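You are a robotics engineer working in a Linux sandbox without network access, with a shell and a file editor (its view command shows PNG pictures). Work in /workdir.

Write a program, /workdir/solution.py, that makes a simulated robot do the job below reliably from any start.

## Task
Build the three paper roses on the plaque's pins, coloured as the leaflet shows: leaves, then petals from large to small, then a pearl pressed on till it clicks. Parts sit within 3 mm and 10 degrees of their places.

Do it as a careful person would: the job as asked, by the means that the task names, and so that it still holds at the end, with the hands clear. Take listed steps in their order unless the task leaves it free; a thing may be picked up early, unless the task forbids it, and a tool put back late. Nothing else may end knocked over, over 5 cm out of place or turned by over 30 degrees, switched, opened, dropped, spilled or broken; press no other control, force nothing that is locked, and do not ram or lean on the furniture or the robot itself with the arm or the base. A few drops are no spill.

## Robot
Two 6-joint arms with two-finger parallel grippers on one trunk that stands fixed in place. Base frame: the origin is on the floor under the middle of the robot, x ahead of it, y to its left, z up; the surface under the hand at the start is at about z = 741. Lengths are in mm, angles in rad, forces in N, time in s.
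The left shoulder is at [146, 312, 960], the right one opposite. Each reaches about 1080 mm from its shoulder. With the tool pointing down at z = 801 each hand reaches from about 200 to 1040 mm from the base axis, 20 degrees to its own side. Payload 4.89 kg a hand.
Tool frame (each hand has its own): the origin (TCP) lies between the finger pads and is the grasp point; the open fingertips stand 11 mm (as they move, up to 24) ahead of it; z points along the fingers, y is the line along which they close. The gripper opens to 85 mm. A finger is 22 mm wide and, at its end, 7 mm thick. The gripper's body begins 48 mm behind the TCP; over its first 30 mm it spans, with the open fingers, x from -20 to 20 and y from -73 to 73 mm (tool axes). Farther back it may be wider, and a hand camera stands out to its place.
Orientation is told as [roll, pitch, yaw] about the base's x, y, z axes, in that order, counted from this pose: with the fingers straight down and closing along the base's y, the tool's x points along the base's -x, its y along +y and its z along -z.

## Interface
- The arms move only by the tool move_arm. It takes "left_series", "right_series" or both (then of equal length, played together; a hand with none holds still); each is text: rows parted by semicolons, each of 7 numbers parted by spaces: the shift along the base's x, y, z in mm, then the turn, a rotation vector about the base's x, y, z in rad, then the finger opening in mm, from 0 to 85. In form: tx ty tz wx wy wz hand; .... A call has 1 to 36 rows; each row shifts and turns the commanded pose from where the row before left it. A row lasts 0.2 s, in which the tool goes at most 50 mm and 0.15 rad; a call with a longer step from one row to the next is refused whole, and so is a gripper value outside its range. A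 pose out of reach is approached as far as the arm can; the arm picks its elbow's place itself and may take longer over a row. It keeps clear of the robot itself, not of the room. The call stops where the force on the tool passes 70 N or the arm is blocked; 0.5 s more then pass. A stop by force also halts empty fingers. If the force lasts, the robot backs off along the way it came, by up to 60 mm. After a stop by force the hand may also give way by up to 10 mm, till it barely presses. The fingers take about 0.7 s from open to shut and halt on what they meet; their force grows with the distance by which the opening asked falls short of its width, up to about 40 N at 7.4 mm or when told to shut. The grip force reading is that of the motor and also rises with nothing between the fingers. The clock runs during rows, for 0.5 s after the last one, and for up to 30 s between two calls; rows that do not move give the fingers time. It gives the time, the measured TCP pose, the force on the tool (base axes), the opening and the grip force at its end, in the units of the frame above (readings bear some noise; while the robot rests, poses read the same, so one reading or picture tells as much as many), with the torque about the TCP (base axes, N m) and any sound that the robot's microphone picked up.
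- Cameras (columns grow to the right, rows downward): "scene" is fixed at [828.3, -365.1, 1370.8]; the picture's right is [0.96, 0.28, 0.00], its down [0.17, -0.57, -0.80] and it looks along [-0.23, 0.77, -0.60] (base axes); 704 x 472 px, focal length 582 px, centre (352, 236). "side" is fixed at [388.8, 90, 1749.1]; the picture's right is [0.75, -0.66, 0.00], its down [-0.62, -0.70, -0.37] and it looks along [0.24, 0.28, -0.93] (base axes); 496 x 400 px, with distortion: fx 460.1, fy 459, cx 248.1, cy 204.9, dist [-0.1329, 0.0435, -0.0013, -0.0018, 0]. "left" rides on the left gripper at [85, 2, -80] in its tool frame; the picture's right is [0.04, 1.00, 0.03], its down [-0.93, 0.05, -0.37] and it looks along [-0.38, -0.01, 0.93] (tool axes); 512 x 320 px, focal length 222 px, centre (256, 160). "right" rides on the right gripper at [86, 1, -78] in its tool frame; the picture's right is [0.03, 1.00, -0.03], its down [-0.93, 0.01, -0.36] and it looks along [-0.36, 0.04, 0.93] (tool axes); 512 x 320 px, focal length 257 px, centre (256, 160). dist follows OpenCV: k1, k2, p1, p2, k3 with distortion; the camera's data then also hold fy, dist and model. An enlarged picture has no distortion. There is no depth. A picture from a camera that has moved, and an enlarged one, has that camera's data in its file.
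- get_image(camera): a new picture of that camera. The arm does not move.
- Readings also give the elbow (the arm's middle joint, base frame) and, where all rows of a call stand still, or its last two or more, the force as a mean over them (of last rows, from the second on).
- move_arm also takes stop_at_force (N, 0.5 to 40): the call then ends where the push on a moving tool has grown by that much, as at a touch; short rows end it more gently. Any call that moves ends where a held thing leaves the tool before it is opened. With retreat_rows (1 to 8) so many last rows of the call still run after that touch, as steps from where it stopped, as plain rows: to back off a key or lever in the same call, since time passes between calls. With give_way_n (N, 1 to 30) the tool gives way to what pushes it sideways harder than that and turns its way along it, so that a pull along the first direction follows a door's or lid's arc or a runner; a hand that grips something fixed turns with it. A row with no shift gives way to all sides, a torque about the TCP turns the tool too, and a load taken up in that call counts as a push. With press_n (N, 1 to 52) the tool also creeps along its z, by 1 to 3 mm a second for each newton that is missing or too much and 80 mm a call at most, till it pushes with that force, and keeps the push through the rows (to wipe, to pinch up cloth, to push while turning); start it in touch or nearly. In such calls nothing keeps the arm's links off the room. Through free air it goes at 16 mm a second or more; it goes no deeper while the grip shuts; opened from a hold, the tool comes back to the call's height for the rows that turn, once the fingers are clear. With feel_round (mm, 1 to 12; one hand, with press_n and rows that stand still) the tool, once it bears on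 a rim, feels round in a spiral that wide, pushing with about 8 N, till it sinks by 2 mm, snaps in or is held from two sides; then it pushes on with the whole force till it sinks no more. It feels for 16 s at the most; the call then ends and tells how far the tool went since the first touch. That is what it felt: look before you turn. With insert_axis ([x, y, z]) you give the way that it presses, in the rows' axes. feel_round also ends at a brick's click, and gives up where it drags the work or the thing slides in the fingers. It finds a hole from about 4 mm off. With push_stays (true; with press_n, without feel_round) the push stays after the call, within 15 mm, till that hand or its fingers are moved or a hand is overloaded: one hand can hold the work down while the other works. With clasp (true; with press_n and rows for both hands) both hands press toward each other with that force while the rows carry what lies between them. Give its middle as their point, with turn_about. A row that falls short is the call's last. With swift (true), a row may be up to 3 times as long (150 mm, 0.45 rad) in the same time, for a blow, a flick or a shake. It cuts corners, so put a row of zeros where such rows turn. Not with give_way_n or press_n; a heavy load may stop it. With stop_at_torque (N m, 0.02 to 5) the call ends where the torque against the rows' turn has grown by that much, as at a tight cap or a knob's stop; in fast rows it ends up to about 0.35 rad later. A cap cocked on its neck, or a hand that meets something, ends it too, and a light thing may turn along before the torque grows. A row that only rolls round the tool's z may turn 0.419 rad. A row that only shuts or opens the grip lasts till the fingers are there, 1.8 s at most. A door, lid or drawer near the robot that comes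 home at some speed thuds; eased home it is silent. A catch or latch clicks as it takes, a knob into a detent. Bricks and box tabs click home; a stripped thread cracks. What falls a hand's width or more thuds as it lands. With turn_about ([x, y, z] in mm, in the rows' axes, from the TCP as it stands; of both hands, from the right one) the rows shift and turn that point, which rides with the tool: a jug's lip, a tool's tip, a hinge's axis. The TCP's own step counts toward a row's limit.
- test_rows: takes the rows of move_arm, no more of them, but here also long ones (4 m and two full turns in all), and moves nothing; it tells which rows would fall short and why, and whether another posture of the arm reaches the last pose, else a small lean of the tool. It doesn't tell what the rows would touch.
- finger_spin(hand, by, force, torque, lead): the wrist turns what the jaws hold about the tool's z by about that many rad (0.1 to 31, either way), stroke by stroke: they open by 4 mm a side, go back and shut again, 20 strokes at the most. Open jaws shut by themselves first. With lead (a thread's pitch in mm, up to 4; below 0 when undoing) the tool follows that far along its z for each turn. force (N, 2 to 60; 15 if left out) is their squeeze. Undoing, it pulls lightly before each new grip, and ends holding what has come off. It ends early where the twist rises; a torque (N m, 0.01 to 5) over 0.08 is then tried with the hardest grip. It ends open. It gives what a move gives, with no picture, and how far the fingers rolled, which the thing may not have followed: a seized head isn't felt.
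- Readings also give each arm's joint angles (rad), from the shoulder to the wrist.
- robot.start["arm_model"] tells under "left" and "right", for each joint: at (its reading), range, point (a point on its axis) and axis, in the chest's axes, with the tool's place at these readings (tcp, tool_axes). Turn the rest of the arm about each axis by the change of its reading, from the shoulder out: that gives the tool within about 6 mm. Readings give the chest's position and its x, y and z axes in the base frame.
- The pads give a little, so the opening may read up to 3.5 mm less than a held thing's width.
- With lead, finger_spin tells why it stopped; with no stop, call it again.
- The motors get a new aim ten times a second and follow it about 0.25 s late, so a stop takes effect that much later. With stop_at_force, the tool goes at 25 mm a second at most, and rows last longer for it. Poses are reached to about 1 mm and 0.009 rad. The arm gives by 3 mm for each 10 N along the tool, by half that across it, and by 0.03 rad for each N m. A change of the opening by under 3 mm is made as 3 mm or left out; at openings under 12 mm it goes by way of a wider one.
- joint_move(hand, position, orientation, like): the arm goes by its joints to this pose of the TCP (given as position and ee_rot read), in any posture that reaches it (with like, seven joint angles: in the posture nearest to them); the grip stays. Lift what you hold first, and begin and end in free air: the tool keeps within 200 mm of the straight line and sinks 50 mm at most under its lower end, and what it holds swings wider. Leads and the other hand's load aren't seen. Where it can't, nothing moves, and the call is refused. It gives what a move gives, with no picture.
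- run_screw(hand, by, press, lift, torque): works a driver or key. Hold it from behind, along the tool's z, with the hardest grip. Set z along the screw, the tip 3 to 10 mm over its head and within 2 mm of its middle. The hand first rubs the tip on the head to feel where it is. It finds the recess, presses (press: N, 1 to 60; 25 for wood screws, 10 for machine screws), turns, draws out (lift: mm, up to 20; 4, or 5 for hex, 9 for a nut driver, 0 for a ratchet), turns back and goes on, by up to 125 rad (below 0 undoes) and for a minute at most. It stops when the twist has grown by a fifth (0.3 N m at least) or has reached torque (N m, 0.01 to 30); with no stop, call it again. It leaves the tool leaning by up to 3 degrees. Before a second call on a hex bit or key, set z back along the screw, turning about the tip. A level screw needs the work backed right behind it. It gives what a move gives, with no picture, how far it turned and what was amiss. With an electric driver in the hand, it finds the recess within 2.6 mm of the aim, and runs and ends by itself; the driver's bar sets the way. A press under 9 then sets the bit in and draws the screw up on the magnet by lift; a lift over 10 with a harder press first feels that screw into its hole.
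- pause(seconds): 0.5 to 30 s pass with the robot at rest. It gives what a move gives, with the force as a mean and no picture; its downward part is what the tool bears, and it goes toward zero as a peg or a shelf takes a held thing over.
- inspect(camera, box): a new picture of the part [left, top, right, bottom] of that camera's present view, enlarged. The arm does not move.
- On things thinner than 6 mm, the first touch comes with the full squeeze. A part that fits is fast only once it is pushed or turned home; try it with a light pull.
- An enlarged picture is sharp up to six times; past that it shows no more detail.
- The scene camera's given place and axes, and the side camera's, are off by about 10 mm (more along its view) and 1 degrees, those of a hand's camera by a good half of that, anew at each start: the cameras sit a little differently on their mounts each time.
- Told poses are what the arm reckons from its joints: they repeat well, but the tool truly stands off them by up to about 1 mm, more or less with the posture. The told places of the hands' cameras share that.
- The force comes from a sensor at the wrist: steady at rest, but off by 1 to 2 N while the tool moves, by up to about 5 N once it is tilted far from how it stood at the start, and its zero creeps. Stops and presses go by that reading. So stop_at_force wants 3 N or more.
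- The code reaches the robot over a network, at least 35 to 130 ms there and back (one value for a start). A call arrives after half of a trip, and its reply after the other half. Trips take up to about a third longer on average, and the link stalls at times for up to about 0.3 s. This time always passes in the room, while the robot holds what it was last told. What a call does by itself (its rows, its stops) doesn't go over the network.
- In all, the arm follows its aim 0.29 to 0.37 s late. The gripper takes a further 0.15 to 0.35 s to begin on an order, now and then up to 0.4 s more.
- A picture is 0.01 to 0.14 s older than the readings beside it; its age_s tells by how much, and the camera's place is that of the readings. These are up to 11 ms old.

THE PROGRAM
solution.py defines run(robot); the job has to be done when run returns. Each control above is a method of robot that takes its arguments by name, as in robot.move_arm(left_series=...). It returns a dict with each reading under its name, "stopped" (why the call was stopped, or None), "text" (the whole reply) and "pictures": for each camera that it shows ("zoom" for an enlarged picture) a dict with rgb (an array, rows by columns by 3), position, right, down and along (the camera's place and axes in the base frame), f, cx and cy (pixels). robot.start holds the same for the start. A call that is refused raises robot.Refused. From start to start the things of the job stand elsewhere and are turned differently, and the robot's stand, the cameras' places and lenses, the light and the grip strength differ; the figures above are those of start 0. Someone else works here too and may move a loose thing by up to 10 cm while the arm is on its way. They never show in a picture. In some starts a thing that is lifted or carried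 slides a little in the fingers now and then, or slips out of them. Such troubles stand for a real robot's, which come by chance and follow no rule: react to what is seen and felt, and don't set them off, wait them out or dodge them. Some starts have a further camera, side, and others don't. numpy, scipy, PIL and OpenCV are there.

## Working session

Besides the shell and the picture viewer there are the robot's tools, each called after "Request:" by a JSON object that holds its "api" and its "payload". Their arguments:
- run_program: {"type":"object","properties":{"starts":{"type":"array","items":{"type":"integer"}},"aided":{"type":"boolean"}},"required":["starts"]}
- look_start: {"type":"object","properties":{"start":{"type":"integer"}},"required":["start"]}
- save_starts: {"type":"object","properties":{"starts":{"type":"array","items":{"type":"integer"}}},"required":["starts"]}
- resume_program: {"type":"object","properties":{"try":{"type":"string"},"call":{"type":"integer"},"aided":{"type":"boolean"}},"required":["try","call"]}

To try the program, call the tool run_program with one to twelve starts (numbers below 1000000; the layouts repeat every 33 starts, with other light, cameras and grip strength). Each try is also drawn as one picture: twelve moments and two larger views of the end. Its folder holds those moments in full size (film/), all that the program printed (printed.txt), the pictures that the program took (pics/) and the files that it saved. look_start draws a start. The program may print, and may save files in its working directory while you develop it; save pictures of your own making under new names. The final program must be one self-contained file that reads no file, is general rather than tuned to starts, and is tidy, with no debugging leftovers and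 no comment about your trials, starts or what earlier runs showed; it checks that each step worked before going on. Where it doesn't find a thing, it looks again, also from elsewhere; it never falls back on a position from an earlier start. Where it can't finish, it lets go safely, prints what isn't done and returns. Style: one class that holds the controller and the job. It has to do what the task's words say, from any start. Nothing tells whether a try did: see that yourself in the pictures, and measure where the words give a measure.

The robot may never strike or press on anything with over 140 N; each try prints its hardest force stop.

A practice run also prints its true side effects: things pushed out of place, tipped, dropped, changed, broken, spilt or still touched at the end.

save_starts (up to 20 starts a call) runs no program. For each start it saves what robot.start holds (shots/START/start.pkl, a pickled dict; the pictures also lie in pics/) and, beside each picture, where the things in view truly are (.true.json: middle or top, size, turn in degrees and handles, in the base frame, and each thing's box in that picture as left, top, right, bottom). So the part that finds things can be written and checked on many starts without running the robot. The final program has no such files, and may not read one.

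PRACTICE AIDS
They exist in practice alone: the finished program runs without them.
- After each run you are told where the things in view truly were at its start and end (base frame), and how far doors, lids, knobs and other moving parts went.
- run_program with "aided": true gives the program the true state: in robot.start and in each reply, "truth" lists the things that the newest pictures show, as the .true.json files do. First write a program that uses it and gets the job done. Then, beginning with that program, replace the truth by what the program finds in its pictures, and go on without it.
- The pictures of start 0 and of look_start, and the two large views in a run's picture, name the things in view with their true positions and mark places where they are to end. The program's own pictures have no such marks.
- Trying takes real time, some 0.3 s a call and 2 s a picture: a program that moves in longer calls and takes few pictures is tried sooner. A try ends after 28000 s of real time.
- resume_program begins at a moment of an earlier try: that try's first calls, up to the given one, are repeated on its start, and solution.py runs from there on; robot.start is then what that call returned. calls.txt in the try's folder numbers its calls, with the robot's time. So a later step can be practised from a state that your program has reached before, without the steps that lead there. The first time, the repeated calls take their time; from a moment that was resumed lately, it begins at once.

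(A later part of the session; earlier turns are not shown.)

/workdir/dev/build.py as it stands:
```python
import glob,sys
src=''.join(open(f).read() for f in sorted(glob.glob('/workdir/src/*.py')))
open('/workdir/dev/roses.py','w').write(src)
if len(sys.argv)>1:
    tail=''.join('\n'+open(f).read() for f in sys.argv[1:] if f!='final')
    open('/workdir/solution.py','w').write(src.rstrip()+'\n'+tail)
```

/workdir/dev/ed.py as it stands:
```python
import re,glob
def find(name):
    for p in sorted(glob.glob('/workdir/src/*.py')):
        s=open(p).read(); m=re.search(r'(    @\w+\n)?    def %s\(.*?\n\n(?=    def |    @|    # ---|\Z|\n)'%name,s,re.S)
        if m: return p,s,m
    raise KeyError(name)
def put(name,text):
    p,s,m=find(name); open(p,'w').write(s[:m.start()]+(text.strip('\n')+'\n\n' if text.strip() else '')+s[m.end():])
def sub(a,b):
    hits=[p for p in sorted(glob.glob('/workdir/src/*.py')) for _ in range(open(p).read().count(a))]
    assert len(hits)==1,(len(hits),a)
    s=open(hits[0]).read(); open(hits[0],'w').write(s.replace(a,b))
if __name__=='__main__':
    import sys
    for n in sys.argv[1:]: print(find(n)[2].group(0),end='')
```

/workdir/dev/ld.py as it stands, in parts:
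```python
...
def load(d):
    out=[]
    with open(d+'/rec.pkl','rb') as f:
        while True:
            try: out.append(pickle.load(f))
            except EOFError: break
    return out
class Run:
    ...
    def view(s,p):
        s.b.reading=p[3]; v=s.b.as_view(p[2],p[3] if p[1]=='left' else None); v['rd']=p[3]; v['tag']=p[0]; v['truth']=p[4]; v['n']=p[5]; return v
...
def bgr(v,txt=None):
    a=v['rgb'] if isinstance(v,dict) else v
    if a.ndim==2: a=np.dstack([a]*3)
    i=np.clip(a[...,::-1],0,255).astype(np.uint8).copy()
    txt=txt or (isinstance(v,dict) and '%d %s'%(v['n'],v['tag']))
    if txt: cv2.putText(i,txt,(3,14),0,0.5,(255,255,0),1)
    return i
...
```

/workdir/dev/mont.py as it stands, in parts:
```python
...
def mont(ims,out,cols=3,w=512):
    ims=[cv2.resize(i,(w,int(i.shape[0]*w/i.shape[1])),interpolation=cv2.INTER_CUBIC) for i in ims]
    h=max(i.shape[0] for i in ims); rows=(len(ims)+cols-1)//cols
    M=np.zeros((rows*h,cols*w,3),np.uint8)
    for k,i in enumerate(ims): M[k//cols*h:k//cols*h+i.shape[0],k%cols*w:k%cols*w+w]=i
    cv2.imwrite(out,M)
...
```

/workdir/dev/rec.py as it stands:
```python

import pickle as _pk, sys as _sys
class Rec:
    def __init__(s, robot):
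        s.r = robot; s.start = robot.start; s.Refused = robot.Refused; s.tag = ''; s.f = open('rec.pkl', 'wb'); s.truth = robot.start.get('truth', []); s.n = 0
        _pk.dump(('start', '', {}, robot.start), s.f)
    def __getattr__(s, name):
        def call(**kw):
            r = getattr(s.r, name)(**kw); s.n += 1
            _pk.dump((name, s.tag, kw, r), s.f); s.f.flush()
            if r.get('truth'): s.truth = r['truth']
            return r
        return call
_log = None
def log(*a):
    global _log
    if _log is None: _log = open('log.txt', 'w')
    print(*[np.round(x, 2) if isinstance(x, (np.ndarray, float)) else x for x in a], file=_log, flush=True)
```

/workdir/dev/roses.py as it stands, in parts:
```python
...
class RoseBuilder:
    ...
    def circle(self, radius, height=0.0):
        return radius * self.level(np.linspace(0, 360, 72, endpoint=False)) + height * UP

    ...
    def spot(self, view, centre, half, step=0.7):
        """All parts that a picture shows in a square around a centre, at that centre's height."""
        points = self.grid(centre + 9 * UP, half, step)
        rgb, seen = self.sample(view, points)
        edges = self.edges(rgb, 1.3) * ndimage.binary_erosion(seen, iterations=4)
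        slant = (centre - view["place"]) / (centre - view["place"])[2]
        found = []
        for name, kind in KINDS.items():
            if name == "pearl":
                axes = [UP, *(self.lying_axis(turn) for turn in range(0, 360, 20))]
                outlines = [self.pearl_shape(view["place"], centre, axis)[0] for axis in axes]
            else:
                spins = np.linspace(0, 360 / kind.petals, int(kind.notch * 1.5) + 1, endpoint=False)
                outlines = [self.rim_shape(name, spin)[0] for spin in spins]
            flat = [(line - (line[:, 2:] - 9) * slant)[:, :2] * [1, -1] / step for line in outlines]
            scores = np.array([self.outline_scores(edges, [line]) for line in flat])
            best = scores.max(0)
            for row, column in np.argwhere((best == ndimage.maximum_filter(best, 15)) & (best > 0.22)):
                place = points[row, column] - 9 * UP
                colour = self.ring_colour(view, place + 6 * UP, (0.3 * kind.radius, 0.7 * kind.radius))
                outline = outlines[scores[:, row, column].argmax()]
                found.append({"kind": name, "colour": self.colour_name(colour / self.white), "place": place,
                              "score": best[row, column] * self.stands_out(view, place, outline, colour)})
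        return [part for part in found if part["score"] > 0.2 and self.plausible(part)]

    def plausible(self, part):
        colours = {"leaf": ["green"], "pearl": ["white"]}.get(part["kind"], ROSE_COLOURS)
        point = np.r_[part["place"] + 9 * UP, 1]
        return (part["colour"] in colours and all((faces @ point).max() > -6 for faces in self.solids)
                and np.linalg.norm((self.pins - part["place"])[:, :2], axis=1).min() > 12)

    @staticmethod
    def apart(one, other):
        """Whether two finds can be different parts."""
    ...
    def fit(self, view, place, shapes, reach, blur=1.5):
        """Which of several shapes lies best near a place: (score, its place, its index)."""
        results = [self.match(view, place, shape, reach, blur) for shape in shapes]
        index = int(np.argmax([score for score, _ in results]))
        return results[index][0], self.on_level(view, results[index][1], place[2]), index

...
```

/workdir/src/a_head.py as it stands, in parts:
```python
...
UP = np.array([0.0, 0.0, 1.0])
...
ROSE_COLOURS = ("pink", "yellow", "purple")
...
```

View /workdir/start0/pics/000_scene.png

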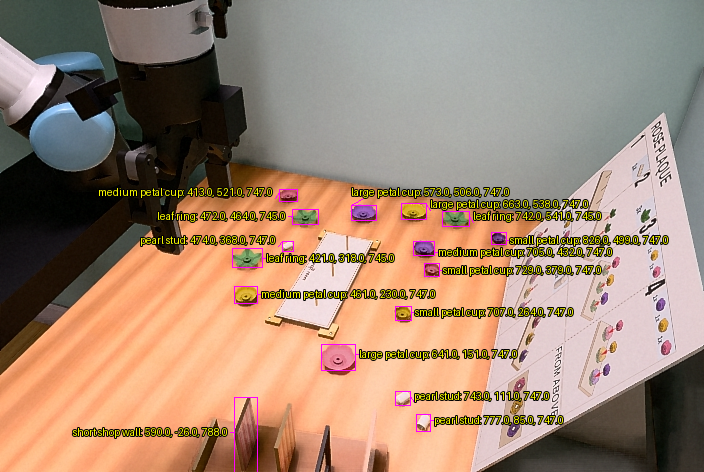

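```bash
cd /workdir && cat /tmp/t9.py; cat dev/mont.py; ls runs | tail -30; nproc; free -g; df -h . | tail -1
```

```text
import sys; sys.path.insert(0,'/workdir/dev')
from ld import *
for s in (3,5,7,9,10,17,19):
    R=Run(f'/workdir/runs/019_start{s}'); b=R.b; st=pickle.load(open(R.d+'/state.pkl','rb')); st.pop('posts'); b.__dict__.update(st)
    T=[t for t in R.T.values() if any(k in t['name'] for k in('leaf r','petal','pearl'))]
    b.go_to_see=lambda *a,**k:None
    for v in R.views('tile'):
        b.zoom=lambda *a:v; b.scan(b.on_level(v,[256,160],b.table))
    out=[]
    for p in b.parts:
        t=min(T,key=lambda t:np.linalg.norm(p['place'][:2]-t['centre'][:2])); d=np.linalg.norm(p['place'][:2]-t['centre'][:2])
        g=LEAF_HUB if p['kind']=='leaf' else PEARL_CARRYING if p['kind']=='pearl' else CUP_RIM._replace(width=KINDS[p['kind']].width)
        try: q=b.choose_grip(p,g); q='%d/%d/%d'%(*q[3:],b.clearance(q,g.width+g.spare,posts=b.posts(p))[0])
        except Trouble: q='NOGRIP'
        out.append('%s%s %.2f %s'%('' if d<3 and t['name'].startswith(p['kind']) else 'BAD(%d,%d)'%(d,b.plaque_distance(p['place'])),p['kind'][:2]+p['colour'][:2],p['score'],q))
    print(s,len(out),', '.join(out))
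import sys,cv2,numpy as np
def mont(ims,out,cols=3,w=512):
    ims=[cv2.resize(i,(w,int(i.shape[0]*w/i.shape[1])),interpolation=cv2.INTER_CUBIC) for i in ims]
    h=max(i.shape[0] for i in ims); rows=(len(ims)+cols-1)//cols
    M=np.zeros((rows*h,cols*w,3),np.uint8)
    for k,i in enumerate(ims): M[k//cols*h:k//cols*h+i.shape[0],k%cols*w:k%cols*w+w]=i
    cv2.imwrite(out,M)
if __name__=='__main__':
    out,cols,w=sys.argv[1],int(sys.argv[2]),int(sys.argv[3])
    ims=[]
    for f in sys.argv[4:]:
        i=cv2.imread(f); cv2.putText(i,f.split('/')[-1][:-4],(3,14),0,0.45,(255,255,0),1); ims.append(i)
    mont(ims,out,cols,w)
009_start0
010_start0
011_start0
012_start0
013_start0
014_start0
015_start0
015_start33
015_start66
015_start99
016_start33
016_start66
016_start99
017_start33
018_start1
018_start16
018_start3
018_start7
019_start10
019_start12
019_start17
019_start19
019_start20
019_start22
019_start24
019_start3
019_start30
019_start5
019_start7
019_start9
2
               total        used        free      shared  buff/cache   available
Mem:               3           0           3           0           0           3
Swap:              0           0           0
/dev/vda        252G  2.4G   79G   3% /
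```

```bash
cd /workdir && python3 - <<'E'
import sys; sys.path.insert(0,'dev')
from ed import *
sub('''        return [part for part in found if part["score"] > 0.2 and self.plausible(part)]''','''        return list(filter(self.plausible, found))''')
put('plausible','''
    def plausible(self, part):
        colours = {"leaf": ["green"], "pearl": ["white"]}.get(part["kind"], ROSE_COLOURS)
        point = np.r_[part["place"] + 9 * UP, 1]
        return (part["score"] > (0.31 if part["kind"] == "pearl" else 0.2) and part["colour"] in colours
                and all((faces @ point).max() > -6 for faces in self.solids)
                and np.linalg.norm((self.pins - part["place"])[:, :2], axis=1).min() > 12)
''')
E
python3 dev/build.py dev/rec.py dev/trace.py && python3 /tmp/t9.py
```

```text
3 16 legr 0.62 120/40/20, smpu 0.88 60/35/25, legr 0.58 70/40/24, legr 0.58 60/40/24, lapu 0.60 50/35/16, mepu 0.67 230/35/19, mepi 0.60 110/35/17, lapi 0.51 40/35/12, meye 0.57 60/35/22, pewh 0.65 60/20/26, pewh 0.64 50/20/19, smpi 0.47 90/35/10, pewh 0.56 80/20/15, laye 0.22 90/35/14, smye 0.29 60/35/24, BAD(65,99)meye 0.22 110/35/18
5 16 legr 0.72 60/40/24, lapi 0.74 60/35/26, legr 0.69 20/40/10, mepu 0.76 40/35/14, lapu 0.62 80/35/16, smpu 0.79 70/35/14, legr 0.54 60/40/24, mepi 0.63 60/35/11, smpi 0.69 40/35/7, meye 0.55 60/35/25, smye 0.65 80/35/17, laye 0.43 50/35/16, pewh 0.71 30/20/12, pewh 0.60 40/20/2, pewh 0.50 60/20/21, BAD(38,28)smye 0.23 40/35/1
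7 16 laye 0.75 60/35/26, mepi 0.79 260/35/14, legr 0.65 120/40/19, legr 0.63 60/40/24, lapu 0.65 40/35/11, legr 0.58 280/40/24, smpu 0.83 60/35/24, meye 0.67 70/35/16, smye 0.81 50/35/11, mepu 0.65 60/35/15, lapi 0.56 60/35/22, pewh 0.70 60/20/26, pewh 0.59 60/20/22, pewh 0.58 60/20/15, smpi 0.28 60/35/5, BAD(88,15)meye 0.21 180/35/2
9 15 lapu 0.68 60/35/14, mepu 0.76 60/35/10, legr 0.57 20/40/19, smpu 0.81 70/35/11, legr 0.54 20/40/14, mepi 0.63 40/35/8, laye 0.54 80/35/20, meye 0.61 60/35/25, lapi 0.53 80/35/14, smye 0.69 260/35/5, legr 0.44 70/40/18, smpi 0.54 100/35/3, pewh 0.62 -10/20/14, pewh 0.60 120/20/12, BAD(3,48)pewh 0.55 20/20/12
10 15 legr 0.70 0/40/9, lapu 0.70 10/35/16, laye 0.69 60/35/15, legr 0.66 60/40/24, legr 0.65 60/40/24, meye 0.71 60/35/25, mepu 0.71 60/35/9, smye 0.70 60/35/25, lapi 0.50 60/35/26, smpu 0.67 60/35/25, pewh 0.66 30/20/16, pewh 0.61 60/20/15, mepi 0.37 10/35/14, pewh 0.57 80/20/10, BAD(57,26)smye 0.22 160/35/6
17 14 laye 0.67 60/35/26, legr 0.61 0/40/17, lapu 0.63 80/45/12, legr 0.59 280/40/18, legr 0.57 60/40/24, mepu 0.64 60/35/15, lapi 0.55 60/35/17, meye 0.62 0/35/15, smye 0.68 70/35/14, smpu 0.56 40/35/11, mepi 0.40 60/35/25, pewh 0.61 40/20/9, pewh 0.59 10/20/26, pewh 0.55 0/20/5
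19 15 legr 0.72 60/40/24, legr 0.66 -10/40/24, lapu 0.67 60/35/25, lapi 0.62 70/35/15, mepu 0.70 -10/35/20, legr 0.55 60/40/19, smye 0.76 60/35/11, smpu 0.66 0/35/12, smpi 0.65 50/35/11, mepi 0.50 20/35/14, laye 0.42 60/35/15, pewh 0.66 10/30/16, pewh 0.66 60/20/15, pewh 0.61 10/20/12, meye 0.25 0/35/11
```

Request:
{"api": "run_program", "payload": {"starts": [0], "aided": true}}

```text
start 0: the program ran to its end; ended at 624 s after 503 calls; force stops 0; side effects: none; picture: runs/020_start0/film.png
truly, at the start (base frame, mm): leaf ring middle [742.0, 541.0, 745.0], turned -4.0 degrees; leaf ring middle [421.0, 318.0, 745.0], turned 115.0 degrees; leaf ring middle [472.0, 464.0, 745.0], turned -81.0 degrees; large petal cup middle [641.0, 151.0, 747.0], turned 131.0 degrees; large petal cup middle [663.0, 538.0, 747.0], turned -162.0 degrees; large petal cup middle [573.0, 506.0, 747.0], turned 75.0 degrees; medium petal cup middle [413.0, 521.0, 747.0], turned -20.0 degrees; medium petal cup middle [461.0, 230.0, 747.0], turned -3.0 degrees; medium petal cup middle [705.0, 432.0, 747.0], turned -75.0 degrees; small petal cup middle [729.0, 379.0, 747.0], turned -115.0 degrees; small petal cup middle [707.0, 264.0, 747.0], turned -88.0 degrees; small petal cup middle [826.0, 499.0, 747.0], turned 107.0 degrees; pearl stud middle [777.0, 85.0, 747.0], turned -103.0 degrees; pearl stud middle [743.0, 111.0, 747.0], turned 57.0 degrees; pearl stud middle [474.0, 368.0, 747.0], turned 61.0 degrees; short shop wall middle [590.0, -26.0, 788.0], turned -82.0 degrees
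truly, at the end (base frame, mm): leaf ring middle [578.0, 239.0, 757.0], turned -110.0 degrees; leaf ring middle [581.0, 384.0, 757.0], turned 113.0 degrees; leaf ring middle [579.0, 312.0, 757.0], turned -81.0 degrees; large petal cup middle [581.0, 384.0, 764.0], turned 130.0 degrees; large petal cup middle [580.0, 312.0, 764.0], turned -166.0 degrees; large petal cup middle [577.0, 239.0, 764.0], turned 73.0 degrees; medium petal cup middle [581.0, 384.0, 770.0], turned -21.0 degrees; medium petal cup middle [580.0, 312.0, 770.0], turned 12.0 degrees; medium petal cup middle [578.0, 239.0, 770.0], turned -71.0 degrees; small petal cup middle [581.0, 385.0, 776.0], turned -121.0 degrees; small petal cup middle [580.0, 312.0, 776.0], turned -83.0 degrees; small petal cup middle [578.0, 239.0, 776.0], turned 101.0 degrees; pearl stud middle [777.0, 85.0, 747.0], turned -103.0 degrees; pearl stud middle [743.0, 111.0, 747.0], turned 57.0 degrees; pearl stud middle [433.0, 244.0, 750.0], turned 60.0 degrees; short shop wall middle [590.0, -26.0, 788.0], turned -82.0 degrees
rose 1, leaf: the leaf part is not where it was seen
rose 3, leaf: the part is not in the fingers
rose 1, pearl: the pearl part is not where it was seen
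rose 1, pearl: the pearl part is not where it was seen
rose 1, pearl: the pearl part is not where it was seen
rose 1, pearl: the pearl part is not where it was seen
rose 2, pearl: the pearl part is not where it was seen
rose 2, pearl: the pearl part is not where it was seen
rose 2, pearl: the pearl part is not where it was seen
rose 2, pearl: the pearl part is not where it was seen
rose 3, pearl: the pearl part is not where it was seen
rose 3, pearl: the pearl part is not where it was seen
rose 3, pearl: the pearl part is not where it was seen
rose 3, pearl: the pearl part is not where it was seen
built [4, 4, 4]
```

```bash
cd /workdir && sed -n 1,400p runs/020_start0/log.txt | cut -c1-170 | awk 'NR<135 || NR>325' | head -190
```

```text
6 set_fingers 70 -> 70.50 70.5 0.1N
9 set_fingers 30 -> 30.50 30.5 0.0N
12 set_fingers 14 -> 14.30 14.3 0.1N
58 scan [390.1 110.9 740.4] None -> None 1
60 scan [394.1 300.8 740.4] None -> None 4
62 scan [398.1 490.8 740.4] None -> None 6
64 scan [573.0 487.1 740.4] None -> None 10
66 scan [748.0 483.5 740.4] None -> None 13
68 scan [744.0 293.5 740.4] None -> None 16
70 scan [569.1 297.2 740.4] None -> None 15
72 scan [565.1 107.2 740.4] None -> None 15
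74 scan [740.0 103.5 740.4] None -> None 16
76 survey -> None (np.float64(740.4), np.float64(1.002), ['pink', 'yellow', 'purple'])
{leaf green [421.4 318.3 740.4] } 0.66
{large purple [573.0 507.4 740.4] } 0.68
{leaf green [741.7 542.3 740.4] } 0.64
{small purple [826.4 500.3 740.4] } 0.87
{medium purple [706.3 434.4 740.4] } 0.67
{large yellow [663.3 539.6 740.4] } 0.57
{small yellow [706.9 264.1 740.4] } 0.73
{leaf green [472.2 464.7 740.4] } 0.48
{medium pink [413.5 522.3 740.4] } 0.56
{large pink [639.9 151.8 740.4] } 0.48
{medium yellow [460.6 230.7 740.4] } 0.51
{pearl white [742.8 112.6 740.4] } 0.63
{pearl white [777.1 86.0 740.4] } 0.63
{pearl white [473.6 368.1 740.4] } 0.54
{small pink [730.8 381.2 740.4] } 0.27
{small yellow [459.7 533.5 740.4] } 0.22
===== 76 0 leaf
76 choose_grip {leaf green [472.2 464.7 740.4] } G13/4 -> [470.9 457.2 768.3 80.0 40.0] 
78 fit examine 10.00 -> (0.06 [468.7 469.7 740.4] 0) d[-3.5 5.0]
78 fit examine 1.50 -> (0.03 [468.0 468.4 740.4] 6) d[-0.7 -1.4]
78 examine TROUBLE the leaf part is not where it was seen
78 pick TROUBLE the leaf part is not where it was seen
78 add_layer TROUBLE the leaf part is not where it was seen
79 set_fingers 74.76 -> 74.80 74.8 0.0N
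82 scan [472.7 470.0 784.4] -> None 15
===== 82 0 leaf
82 choose_grip {leaf green [421.4 318.3 740.4] } G13/4 -> [420.1 310.9 768.3 80.0 40.0] 
84 fit examine 10.00 -> (0.55 [420.6 318.0 740.4] 0) d[-0.7 -0.3]
84 fit examine 1.50 -> (0.83 [420.7 317.9 740.4] 14) d[0.0 -0.2]
84 examine {leaf green [420.6 318.0 740.4] 42.00} -> None TRUE leaf  [0.4 -0.0 -1.4] yaw 115.0 tilt 0
85 set_fingers 16.83 -> 17.30 17.3 0.1N
86 settle [420.6 318.0 760.4] 0.80 -> None err [0.3 0.0 0.1]
87 lower 742.93 -> False err 0.02
87 settle [420.6 318.0 742.9] 0.35 -> None err [0.2 0.0 0.0]
88 lower 736.43 3 0.50 -> True err 5.12
90 set_fingers 9.83 -> 12.70 12.7 13.2N
92 pick {leaf green [420.6 318.0 740.4] 42.00} G13/4 [420.1 310.9 768.3 80.0 40.0] -> [-12.7 -0.0 27.3] 12.7 13.1N
94 fit sight_pin 2.50 -> (0.45 [580.1 384.2 782.8] 0) d[-0.3 -0.7]
94 sight_pin 0 -> None 
95 settle [580.1 384.2 790.8] 1.50 -> None err [-0.9 0.1 -0.4]
96 fit sight_held 8 -> (0.36 [578.9 384.7 790.4] 0) d[-0.3 0.5]
96 sight_held leaf [-12.7 -0.0 27.3] 8 -> [-12.4 -0.4 27.6] TRUE leaf  [0.1 -0.7 -0.4] yaw 112.0 tilt 1
98 settle [580.1 384.2 785.8] 0.30 -> None err [0.2 0.1 -0.7]
99 lower 776.83 -> False err 0.94
100 lower 751.95 4 3 -> False err -0.28
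101 set_fingers 17.83 -> 18.10 18.1 0.0N
102 thread 0 leaf G13/4 [-12.7 -0.0 27.3] -> None 
104 fit is_seated 1.40 -> (0.38 [580.6 384.4 751.5] 0) d[0.5 0.3]
104 fit is_seated 1.50 -> (0.71 [580.5 383.4 751.5] 13) d[-0.2 -1.1]
104 is_seated 0 leaf 0 -> True TRUE leaf  [0.9 -0.2 -0.5] yaw 112.0 tilt 0
104 add_layer 0 leaf -> None 
===== 104 1 leaf
104 choose_grip {leaf green [469.9 547.0 740.4] } G13/4 -> [474.8 541.1 768.3 130.0 40.0] 
106 fit examine 10.00 -> (0.69 [469.9 546.6 740.4] 0) d[-0.1 -0.4]
106 fit examine 1.50 -> (0.82 [469.9 546.7 740.4] 20) d[0.0 0.1]
106 examine {leaf green [469.9 546.6 740.4] 60.00} -> None TRUE leaf  [0.1 0.4 -1.4] yaw -84.0 tilt 0
107 set_fingers 16.83 -> 16.70 16.7 0.1N
108 settle [469.9 546.6 760.4] 0.80 -> None err [-0.1 0.7 0.2]
109 lower 742.93 -> False err -0.17
116 settle [469.9 546.6 742.9] 0.35 -> None err [0.4 0.4 -0.2]
117 lower 736.43 3 0.50 -> True err 4.78
119 set_fingers 9.83 -> 12.70 12.7 14.1N
121 pick {leaf green [469.9 546.6 740.4] 60.00} G13/4 [474.8 541.1 768.3 130.0 40.0] -> [-12.6 -0.0 27.0] 12.7 13.4N
123 fit sight_pin 2.50 -> (0.51 [579.0 311.9 782.8] 0) d[0.2 -0.1]
123 sight_pin 1 -> None 
124 settle [579.0 311.9 790.8] 1.50 -> None err [0.4 -0.2 -0.4]
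125 fit sight_held 8 -> (0.34 [579.3 312.2 790.4] 0) d[-0.1 0.5]
125 sight_held leaf [-12.6 -0.0 27.0] 8 -> [-12.3 0.2 27.3] TRUE leaf  [-0.3 -0.2 -1.4] yaw -82.0 tilt 1
133 settle [579.0 311.9 785.8] 0.30 -> None err [0.2 0.2 0.4]
134 lower 776.83 -> False err -0.23
135 lower 751.95 4 3 -> False err 0.34
136 set_fingers 17.83 -> 17.60 17.6 0.0N
137 thread 1 leaf G13/4 [-12.6 -0.0 27.0] -> None 
139 fit is_seated 1.40 -> (0.40 [578.1 312.2 751.5] 0) d[-0.9 0.3]
139 fit is_seated 1.50 -> (0.59 [579.4 311.4 751.5] 20) d[1.3 -0.9]
139 is_seated 1 leaf 0 -> True TRUE leaf  [-0.0 0.1 -0.5] yaw -82.0 tilt 0
139 add_layer 1 leaf -> None 
===== 139 2 leaf
139 choose_grip {leaf green [741.7 542.3 740.4] } G13/4 -> [741.7 534.7 768.3 90.0 40.0] 
141 fit examine 10.00 -> (0.52 [742.1 541.3 740.4] 0) d[0.4 -1.0]
141 fit examine 1.50 -> (0.68 [742.4 541.6 740.4] 22) d[0.3 0.4]
141 examine {leaf green [742.1 541.3 740.4] 66.00} -> None TRUE leaf  [-0.1 -0.3 -1.4] yaw -4.0 tilt 0
142 set_fingers 16.83 -> 16.70 16.7 0.1N
144 settle [742.1 541.3 760.4] 0.80 -> None err [-0.1 -0.5 0.0]
145 lower 742.93 -> False err 0.36
155 settle [742.1 541.3 742.9] 0.35 -> None err [-0.2 -0.6 0.9]
156 lower 736.43 3 0.50 -> True err 4.76
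158 set_fingers 9.83 -> 10.00 10.0 0.0N
158 pick TROUBLE the part is not in the fingers
158 add_layer TROUBLE the part is not in the fingers
159 set_fingers 18.00 -> 18.10 18.1 0.1N
162 scan [741.5 545.7 753.8] -> None 13
===== 162 2 leaf
162 choose_grip {leaf green [742.2 549.2 740.4] } G13/4 -> [742.2 541.6 768.3 90.0 40.0] 
164 fit examine 10.00 -> (0.50 [741.6 548.9 740.4] 0) d[-0.5 -0.3]
164 fit examine 1.50 -> (0.65 [741.9 549.2 740.4] 0) d[0.3 0.3]
164 examine {leaf green [741.6 548.9 740.4] 0.00} -> None TRUE leaf  [0.4 0.1 -1.4] yaw 0.0 tilt 0
165 set_fingers 16.83 -> 17.30 17.3 0.1N
167 settle [741.6 548.9 760.4] 0.80 -> None err [-0.2 -0.4 0.6]
168 lower 742.93 -> False err -0.18
169 settle [741.6 548.9 742.9] 0.35 -> None err [-0.0 -0.4 0.0]
170 lower 736.43 3 0.50 -> True err 4.82
172 set_fingers 9.83 -> 13.50 13.5 14.2N
174 pick {leaf green [741.6 548.9 740.4] 0.00} G13/4 [742.2 541.6 768.3 90.0 40.0] -> [-13.2 0.0 26.5] 13.5 14.9N
176 fit sight_pin 2.50 -> (0.47 [577.3 239.8 782.8] 0) d[0.0 0.5]
176 sight_pin 2 -> None 
177 settle [577.3 239.8 790.8] 1.50 -> None err [-0.1 0.4 0.5]
178 fit sight_held 8 -> (0.59 [577.2 240.4 791.3] 0) d[0.0 0.1]
178 sight_held leaf [-13.2 0.0 26.5] 8 -> [-13.1 0.0 26.6] TRUE leaf  [-0.2 -0.4 -1.3] yaw 0.0 tilt 0
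184 settle [577.3 239.8 785.8] 0.30 -> None err [0.1 0.3 -0.6]
185 lower 776.83 -> True err 2.00
186 lower 751.95 4 3 -> True err 1.87
187 set_fingers 17.83 -> 18.10 18.1 0.1N
188 thread 2 leaf G13/4 [-13.2 0.0 26.5] -> None 
190 fit is_seated 1.40 -> (0.37 [578.4 240.0 751.5] 0) d[1.0 0.2]
190 fit is_seated 1.50 -> (0.59 [578.2 238.5 751.5] 11) d[-0.2 -1.5]
190 is_seated 2 leaf 0 -> True TRUE leaf  [0.7 -0.8 -0.5] yaw -110.0 tilt 0
190 add_layer 2 leaf -> None 
===== 190 0 large
190 choose_grip {large pink [639.9 151.8 740.4] } G48/10 -> [638.8 145.5 765.4 80.0 35.0] 
192 fit examine 10.00 -> (0.54 [641.1 151.2 740.4] 0) d[1.2 -0.7]
377 fit examine 10.00 -> (0.47 [825.9 499.1 740.4] 0) d[-1.0 -0.4]
377 fit examine 1.50 -> (0.84 [825.8 499.1 740.4] 0) d[-0.1 0.0]
377 examine {small purple [825.9 499.1 740.4] 0.00} -> None TRUE small [0.1 -0.1 0.6] yaw 107.0 tilt 0
378 set_fingers 36.06 -> 37.30 37.3 0.1N
379 settle [825.9 499.1 760.4] 0.80 -> None err [-0.0 -0.5 -0.4]
380 lower 740.43 -> False err 0.27
381 set_fingers 20.06 -> 25.10 25.1 19.4N
383 pick {small purple [825.9 499.1 740.4] 0.00} G26/10 [820.0 495.5 767.4 30.0 35.0] -> [-9.1 -0.0 26.9] 25.1 19.1N
385 fit sight_pin 2.50 -> (0.40 [577.5 239.8 782.8] 0) d[-0.2 -0.1]
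385 sight_pin 2 -> None 
386 settle [577.5 239.8 790.8] 1.50 -> None err [0.6 0.4 0.1]
387 fit sight_held 8 -> (0.55 [577.7 240.5 790.9] 0) d[-0.4 0.2]
387 sight_held small [-9.1 -0.0 26.9] 8 -> [-9.2 -0.4 26.8] TRUE small [0.3 -0.5 1.1] yaw 106.0 tilt 0
397 settle [577.5 239.8 785.8] 0.30 -> None err [0.4 -0.3 0.1]
398 lower 776.83 -> False err -0.50
399 lower 769.55 4 3 -> True err 4.58
400 set_fingers 34.06 -> 34.00 34.0 0.1N
401 thread 2 small G26/10 [-9.1 -0.0 26.9] -> None 
403 fit is_seated 1.40 -> (0.43 [577.9 240.5 769.0] 0) d[0.5 0.6]
403 fit is_seated 1.50 -> (0.52 [578.1 240.5 769.0] 0) d[0.1 0.0]
403 is_seated 2 small 3 -> True TRUE small [0.5 -0.8 1.0] yaw 101.0 tilt 0
403 add_layer 2 small -> None 
===== 403 0 pearl
405 fit examine 10.00 -> (0.22 [472.3 365.9 740.4] 0) d[-1.1 -2.5]
405 fit examine 10.00 -> (0.59 [473.4 368.5 740.4] 24) d[0.0 0.1]
405 fit examine 10.00 -> (0.60 [473.5 368.5 740.4] 5) d[0.1 0.0]
405 examine {pearl white [473.5 368.5 740.4] 242.00} -> None TRUE pearl [0.5 -0.5 0.6] yaw 61.0 tilt 88
405 choose_grip {pearl white [473.5 368.5 740.4] 242.00} G13/12 arr arr -> [466.4 355.1 763.2 62.0 55.0] 
407 fit examine 10.00 -> (0.24 [475.1 371.5 740.4] 0) d[1.6 2.9]
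407 fit examine 10.00 -> (0.50 [473.3 368.5 740.4] 24) d[-0.2 0.0]
407 fit examine 10.00 -> (0.51 [473.2 368.5 740.4] 5) d[-0.3 0.0]
407 examine {pearl white [473.2 368.5 740.4] 242.00} -> None TRUE pearl [0.8 -0.5 0.6] yaw 61.0 tilt 88
408 set_fingers 24.63 -> 25.10 25.1 0.0N
409 settle [473.2 368.5 760.4] 0.80 -> None err [-0.3 -0.7 -0.3]
410 lower 742.93 -> False err -0.03
419 settle [473.2 368.5 742.9] 0.35 -> None err [-0.5 0.1 0.1]
420 lower 736.43 3 0.50 -> True err 3.97
422 set_fingers 8.03 -> 12.40 12.4 17.9N
424 pick {pearl white [473.2 368.5 740.4] 242.00} G13/12 [466.4 355.1 763.2 62.0 55.0] -> [-9.9 0.0 25.5] 12.4 17.8N
426 lower 742.93 -> False err 0.38
427 lower 736.43 3 0.50 -> True err 4.17
429 set_fingers 24.63 -> 24.30 24.3 0.0N
430 put_down pearl G13/12 [-4.9 0.0 22.0] -31.50 range(-20, 420, 10) -> {pearl None [431.8 244.3 740.4] } 
432 fit examine 10.00 -> (0.31 [432.6 245.7 740.4] 0) d[0.8 1.4]
432 fit examine 10.00 -> (0.23 [430.0 244.6 740.4] 5) d[-1.8 0.3]
432 fit examine 10.00 -> (0.23 [430.0 244.6 740.4] 3) d[-1.8 0.3]
432 examine TROUBLE the pearl part is not where it was seen
432 add_layer TROUBLE the pearl part is not where it was seen
433 set_fingers 34.00 -> 34.30 34.3 0.0N
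436 scan [415.3 214.6 810.0] -> None 3
===== 436 0 pearl
438 fit examine 10.00 -> (0.32 [432.8 245.3 740.4] 0) d[-0.6 -0.1]
438 fit examine 10.00 -> (0.24 [431.5 240.8 740.4] 7) d[-2.0 -4.7]
438 fit examine 10.00 -> (0.25 [431.8 240.8 740.4] 6) d[-1.7 -4.6]
438 examine TROUBLE the pearl part is not where it was seen
438 add_layer TROUBLE the pearl part is not where it was seen
```

View /workdir/runs/020_start0/film.png

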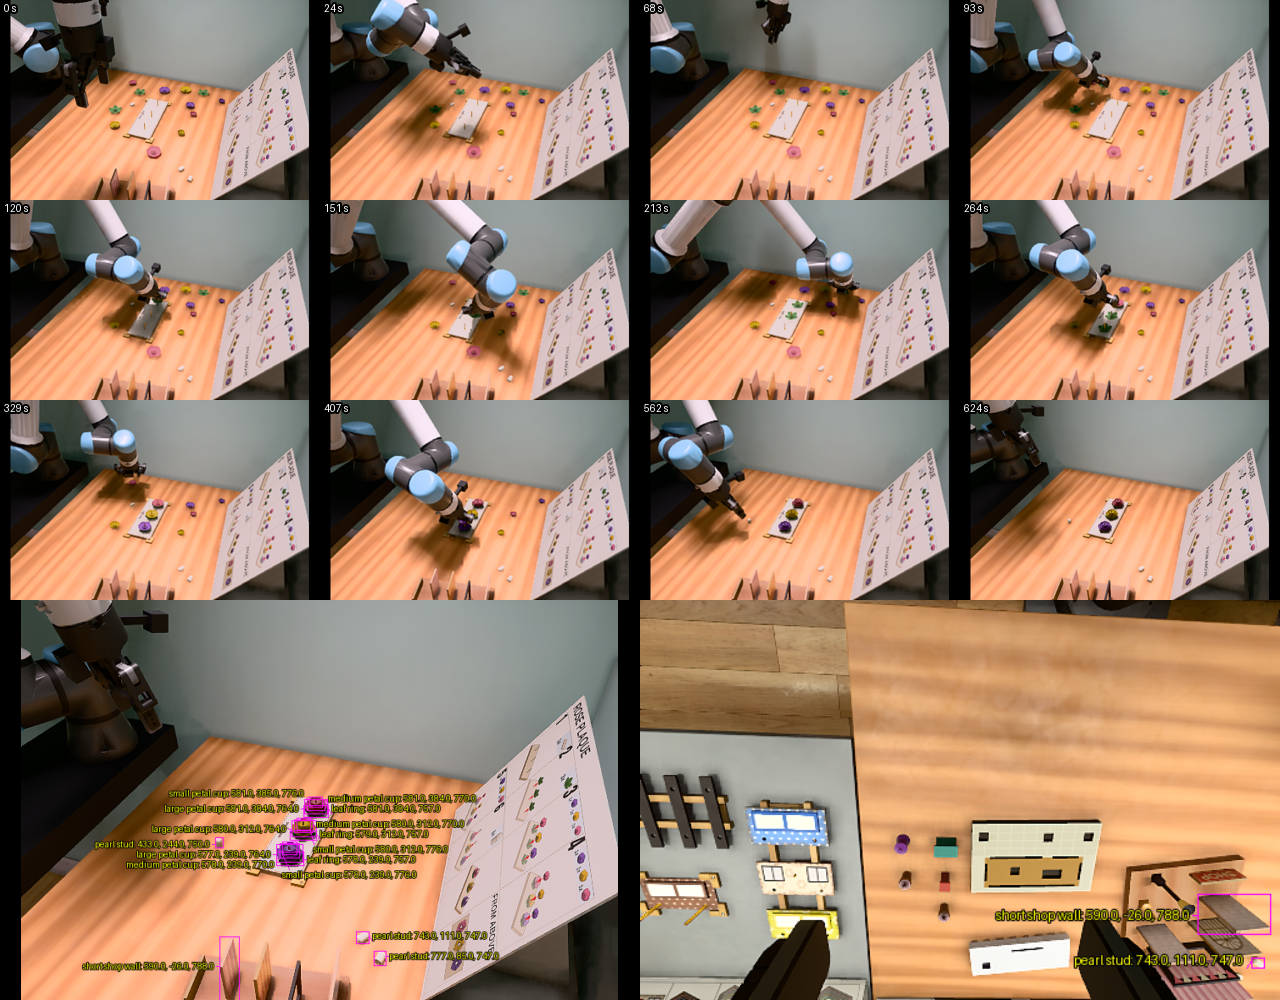

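```bash
cd /workdir && cat > dev/show.py <<'E'
import sys; sys.path.insert(0,'/workdir/dev')
from ld import *
R=Run('/workdir/runs/'+sys.argv[1]); ns=[int(x) for x in sys.argv[3:]]
ims=[bgr(R.view(p)) for n in ns for p in R.pics if p[5]==n]
c=int(sys.argv[2]); mont(ims,'/tmp/m.png',c,min(512,1400//c))
E
python3 dev/show.py 020_start0 3 84 94 96 104 387 403 405 407 432
```

```text
(no output)
```

View /tmp/m.png

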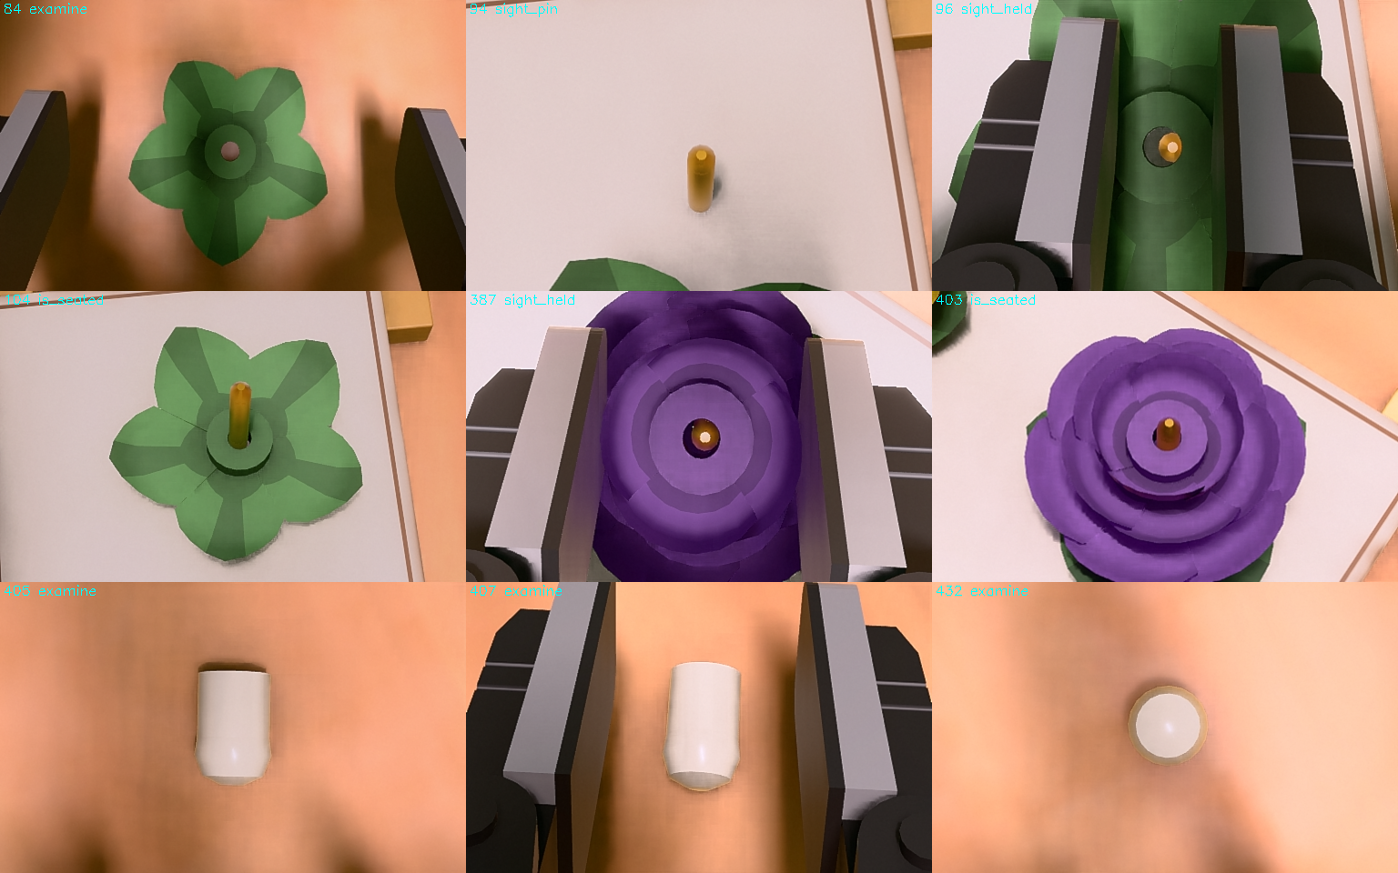

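```bash
cd /workdir && cat > /tmp/t1.py <<'E'
import sys; sys.path.insert(0,'/workdir/dev')
from ld import *
R=Run('/workdir/runs/020_start0'); b=R.b; b.__dict__.update(pickle.load(open(R.d+'/state403.pkl','rb')))
for n,pl in ((432,[432.6,245.7]),(438,[432.6,245.7]),(405,[473.5,368.5]),(407,[473.5,368.5])):
    v=[R.view(p) for p in R.pics if p[5]==n][0]; pl=np.r_[pl,b.table]
    for blur in (1.2,2):
        print(n,blur,[(round(r,1),round(float(b.fit(v,pl,[[b.circle(r,16.9)]],5,blur)[0]),2)) for r in np.arange(4.4,6.6,0.2).tolist()])
E
python3 /tmp/t1.py; grep -E "sight_held|is_seated|TROUBLE|!!" runs/020_start0/log.txt | awk '$1<404' | cut -c1-150 | sed -n 17,70p
```

```text
432 1.2 [(4.4, 0.28), (4.6, 0.34), (4.8, 0.48), (5.0, 0.89), (5.2, 0.52), (5.4, 0.37), (5.6, 0.49), (5.8, 0.38), (6.0, 0.36), (6.2, 0.41), (6.4, 0.39)]
432 2 [(4.4, 0.36), (4.6, 0.42), (4.8, 0.65), (5.0, 0.96), (5.2, 0.75), (5.4, 0.47), (5.6, 0.44), (5.8, 0.4), (6.0, 0.4), (6.2, 0.46), (6.4, 0.45)]
438 1.2 [(4.4, 0.28), (4.6, 0.34), (4.8, 0.48), (5.0, 0.88), (5.2, 0.52), (5.4, 0.37), (5.6, 0.51), (5.8, 0.38), (6.0, 0.35), (6.2, 0.44), (6.4, 0.38)]
438 2 [(4.4, 0.36), (4.6, 0.43), (4.8, 0.64), (5.0, 0.95), (5.2, 0.75), (5.4, 0.48), (5.6, 0.48), (5.8, 0.4), (6.0, 0.41), (6.2, 0.44), (6.4, 0.45)]
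405 1.2 [(4.4, 0.23), (4.6, 0.22), (4.8, 0.23), (5.0, 0.25), (5.2, 0.25), (5.4, 0.27), (5.6, 0.27), (5.8, 0.3), (6.0, 0.25), (6.2, 0.22), (6.4, 0.2)]
405 2 [(4.4, 0.26), (4.6, 0.25), (4.8, 0.26), (5.0, 0.27), (5.2, 0.29), (5.4, 0.32), (5.6, 0.33), (5.8, 0.32), (6.0, 0.26), (6.2, 0.23), (6.4, 0.21)]
407 1.2 [(4.4, 0.19), (4.6, 0.2), (4.8, 0.22), (5.0, 0.24), (5.2, 0.25), (5.4, 0.23), (5.6, 0.21), (5.8, 0.22), (6.0, 0.21), (6.2, 0.2), (6.4, 0.21)]
407 2 [(4.4, 0.25), (4.6, 0.25), (4.8, 0.29), (5.0, 0.31), (5.2, 0.32), (5.4, 0.3), (5.6, 0.27), (5.8, 0.26), (6.0, 0.26), (6.2, 0.25), (6.4, 0.25)]
178 sight_held leaf [-13.2 0.0 26.5] 8 -> [-13.1 0.0 26.6] TRUE leaf  [-0.2 -0.4 -1.3] yaw 0.0 tilt 0
190 fit is_seated 1.40 -> (0.37 [578.4 240.0 751.5] 0) d[1.0 0.2]
190 fit is_seated 1.50 -> (0.59 [578.2 238.5 751.5] 11) d[-0.2 -1.5]
190 is_seated 2 leaf 0 -> True TRUE leaf  [0.7 -0.8 -0.5] yaw -110.0 tilt 0
202 fit sight_held 8 -> (0.68 [581.2 384.9 790.4] 0) d[-0.3 -0.1]
202 sight_held large [-8.8 -0.0 24.5] 8 -> [-8.9 -0.3 24.4] TRUE large [0.8 0.1 -0.4] yaw 131.0 tilt 0
212 fit is_seated 1.40 -> (0.41 [580.6 385.7 757.3] 0) d[-0.2 1.0]
212 fit is_seated 1.50 -> (0.56 [580.9 386.2 757.3] 1) d[0.3 0.5]
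212 is_seated 0 large 1 -> True TRUE large [0.2 0.3 0.7] yaw 130.0 tilt 0
224 fit sight_held 8 -> (0.61 [580.5 314.0 791.1] 0) d[0.7 1.2]
224 sight_held large [-9.5 0.0 25.0] 8 -> [-8.4 -0.2 25.7] TRUE large [0.5 -0.0 -0.1] yaw -166.0 tilt 1
237 fit is_seated 1.40 -> (0.38 [579.3 313.0 757.3] 0) d[-0.1 0.5]
237 fit is_seated 1.50 -> (0.71 [579.7 313.1 757.3] 1) d[0.3 0.1]
237 is_seated 1 large 1 -> True TRUE large [0.6 -0.5 0.7] yaw -166.0 tilt 0
249 fit sight_held 8 -> (0.56 [578.4 240.9 791.2] 0) d[0.2 0.7]
249 sight_held large [-8.8 -0.0 24.1] 8 -> [-8.2 -0.0 24.5] TRUE large [0.6 -0.9 0.8] yaw 74.0 tilt 0
262 fit is_seated 1.40 -> (0.40 [577.3 240.2 757.3] 0) d[-0.5 -0.0]
262 fit is_seated 1.50 -> (0.64 [577.6 240.4 757.3] 1) d[0.3 0.3]
262 is_seated 2 large 1 -> True TRUE large [-0.8 -1.2 0.7] yaw 73.0 tilt 0
274 fit sight_held 8 -> (0.49 [580.8 385.6 791.0] 0) d[-0.3 0.7]
274 sight_held medium [-8.9 -0.0 25.3] 8 -> [-8.2 -0.1 25.8] TRUE mediu [0.2 -0.6 1.0] yaw -20.0 tilt 0
285 fit is_seated 1.40 -> (0.44 [581.2 384.9 763.2] 0) d[0.4 -0.1]
285 fit is_seated 1.50 -> (0.38 [581.0 384.9 763.2] 3) d[-0.2 0.0]
285 is_seated 0 medium 2 -> True TRUE mediu [1.2 0.0 0.8] yaw -22.0 tilt 0
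297 fit sight_held 8 -> (0.56 [579.3 312.2 791.4] 0) d[-0.4 -0.0]
297 sight_held medium [-9.7 -0.0 25.9] 8 -> [-9.9 -0.3 25.7] TRUE mediu [0.7 -0.2 0.6] yaw 7.0 tilt 1
305 fit is_seated 1.40 -> (0.39 [579.4 312.5 763.2] 0) d[0.4 0.3]
305 fit is_seated 1.50 -> (0.28 [578.2 311.4 763.2] 0) d[-1.2 -1.1]
305 is_seated 1 medium 2 -> True TRUE mediu [1.0 -0.2 0.8] yaw 12.0 tilt 0
317 fit sight_held 8 -> (0.69 [577.7 241.3 790.6] 0) d[0.2 1.1]
317 sight_held medium [-9.2 -0.0 25.6] 8 -> [-8.3 0.0 26.2] TRUE mediu [0.3 -0.3 0.4] yaw -74.0 tilt 0
333 fit is_seated 1.40 -> (0.43 [577.9 239.8 763.2] 0) d[0.3 -0.1]
333 fit is_seated 1.50 -> (0.33 [577.8 239.9 763.2] 0) d[-0.1 0.1]
333 is_seated 2 medium 2 -> True TRUE mediu [0.3 -0.9 0.8] yaw -71.0 tilt 0
345 fit sight_held 8 -> (0.56 [581.0 384.7 791.2] 0) d[0.2 0.2]
345 sight_held small [-9.6 -0.0 27.2] 8 -> [-9.3 0.1 27.4] TRUE small [1.0 0.3 0.8] yaw -115.0 tilt 0
352 fit is_seated 1.40 -> (0.44 [580.7 385.5 769.0] 0) d[-0.4 0.8]
352 fit is_seated 1.50 -> (0.45 [580.8 385.4 769.0] 3) d[0.1 -0.1]
352 is_seated 0 small 3 -> True TRUE small [-0.1 0.3 1.0] yaw -121.0 tilt 0
364 fit sight_held 8 -> (0.49 [578.6 312.6 791.2] 0) d[-0.3 -0.2]
364 sight_held small [-9.5 -0.0 26.8] 8 -> [-9.7 -0.2 26.6] TRUE small [0.4 -0.6 0.8] yaw -88.0 tilt 0
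375 fit is_seated 1.40 -> (0.42 [579.1 312.6 769.0] 0) d[0.3 0.3]
375 fit is_seated 1.50 -> (0.47 [579.4 312.5 769.0] 5) d[0.3 -0.1]
375 is_seated 1 small 3 -> True TRUE small [0.2 -0.3 1.0] yaw -83.0 tilt 0
387 fit sight_held 8 -> (0.55 [577.7 240.5 790.9] 0) d[-0.4 0.2]
387 sight_held small [-9.1 -0.0 26.9] 8 -> [-9.2 -0.4 26.8] TRUE small [0.3 -0.5 1.1] yaw 106.0 tilt 0
403 fit is_seated 1.40 -> (0.43 [577.9 240.5 769.0] 0) d[0.5 0.6]
403 fit is_seated 1.50 -> (0.52 [578.1 240.5 769.0] 0) d[0.1 0.0]
403 is_seated 2 small 3 -> True TRUE small [0.5 -0.8 1.0] yaw 101.0 tilt 0
```

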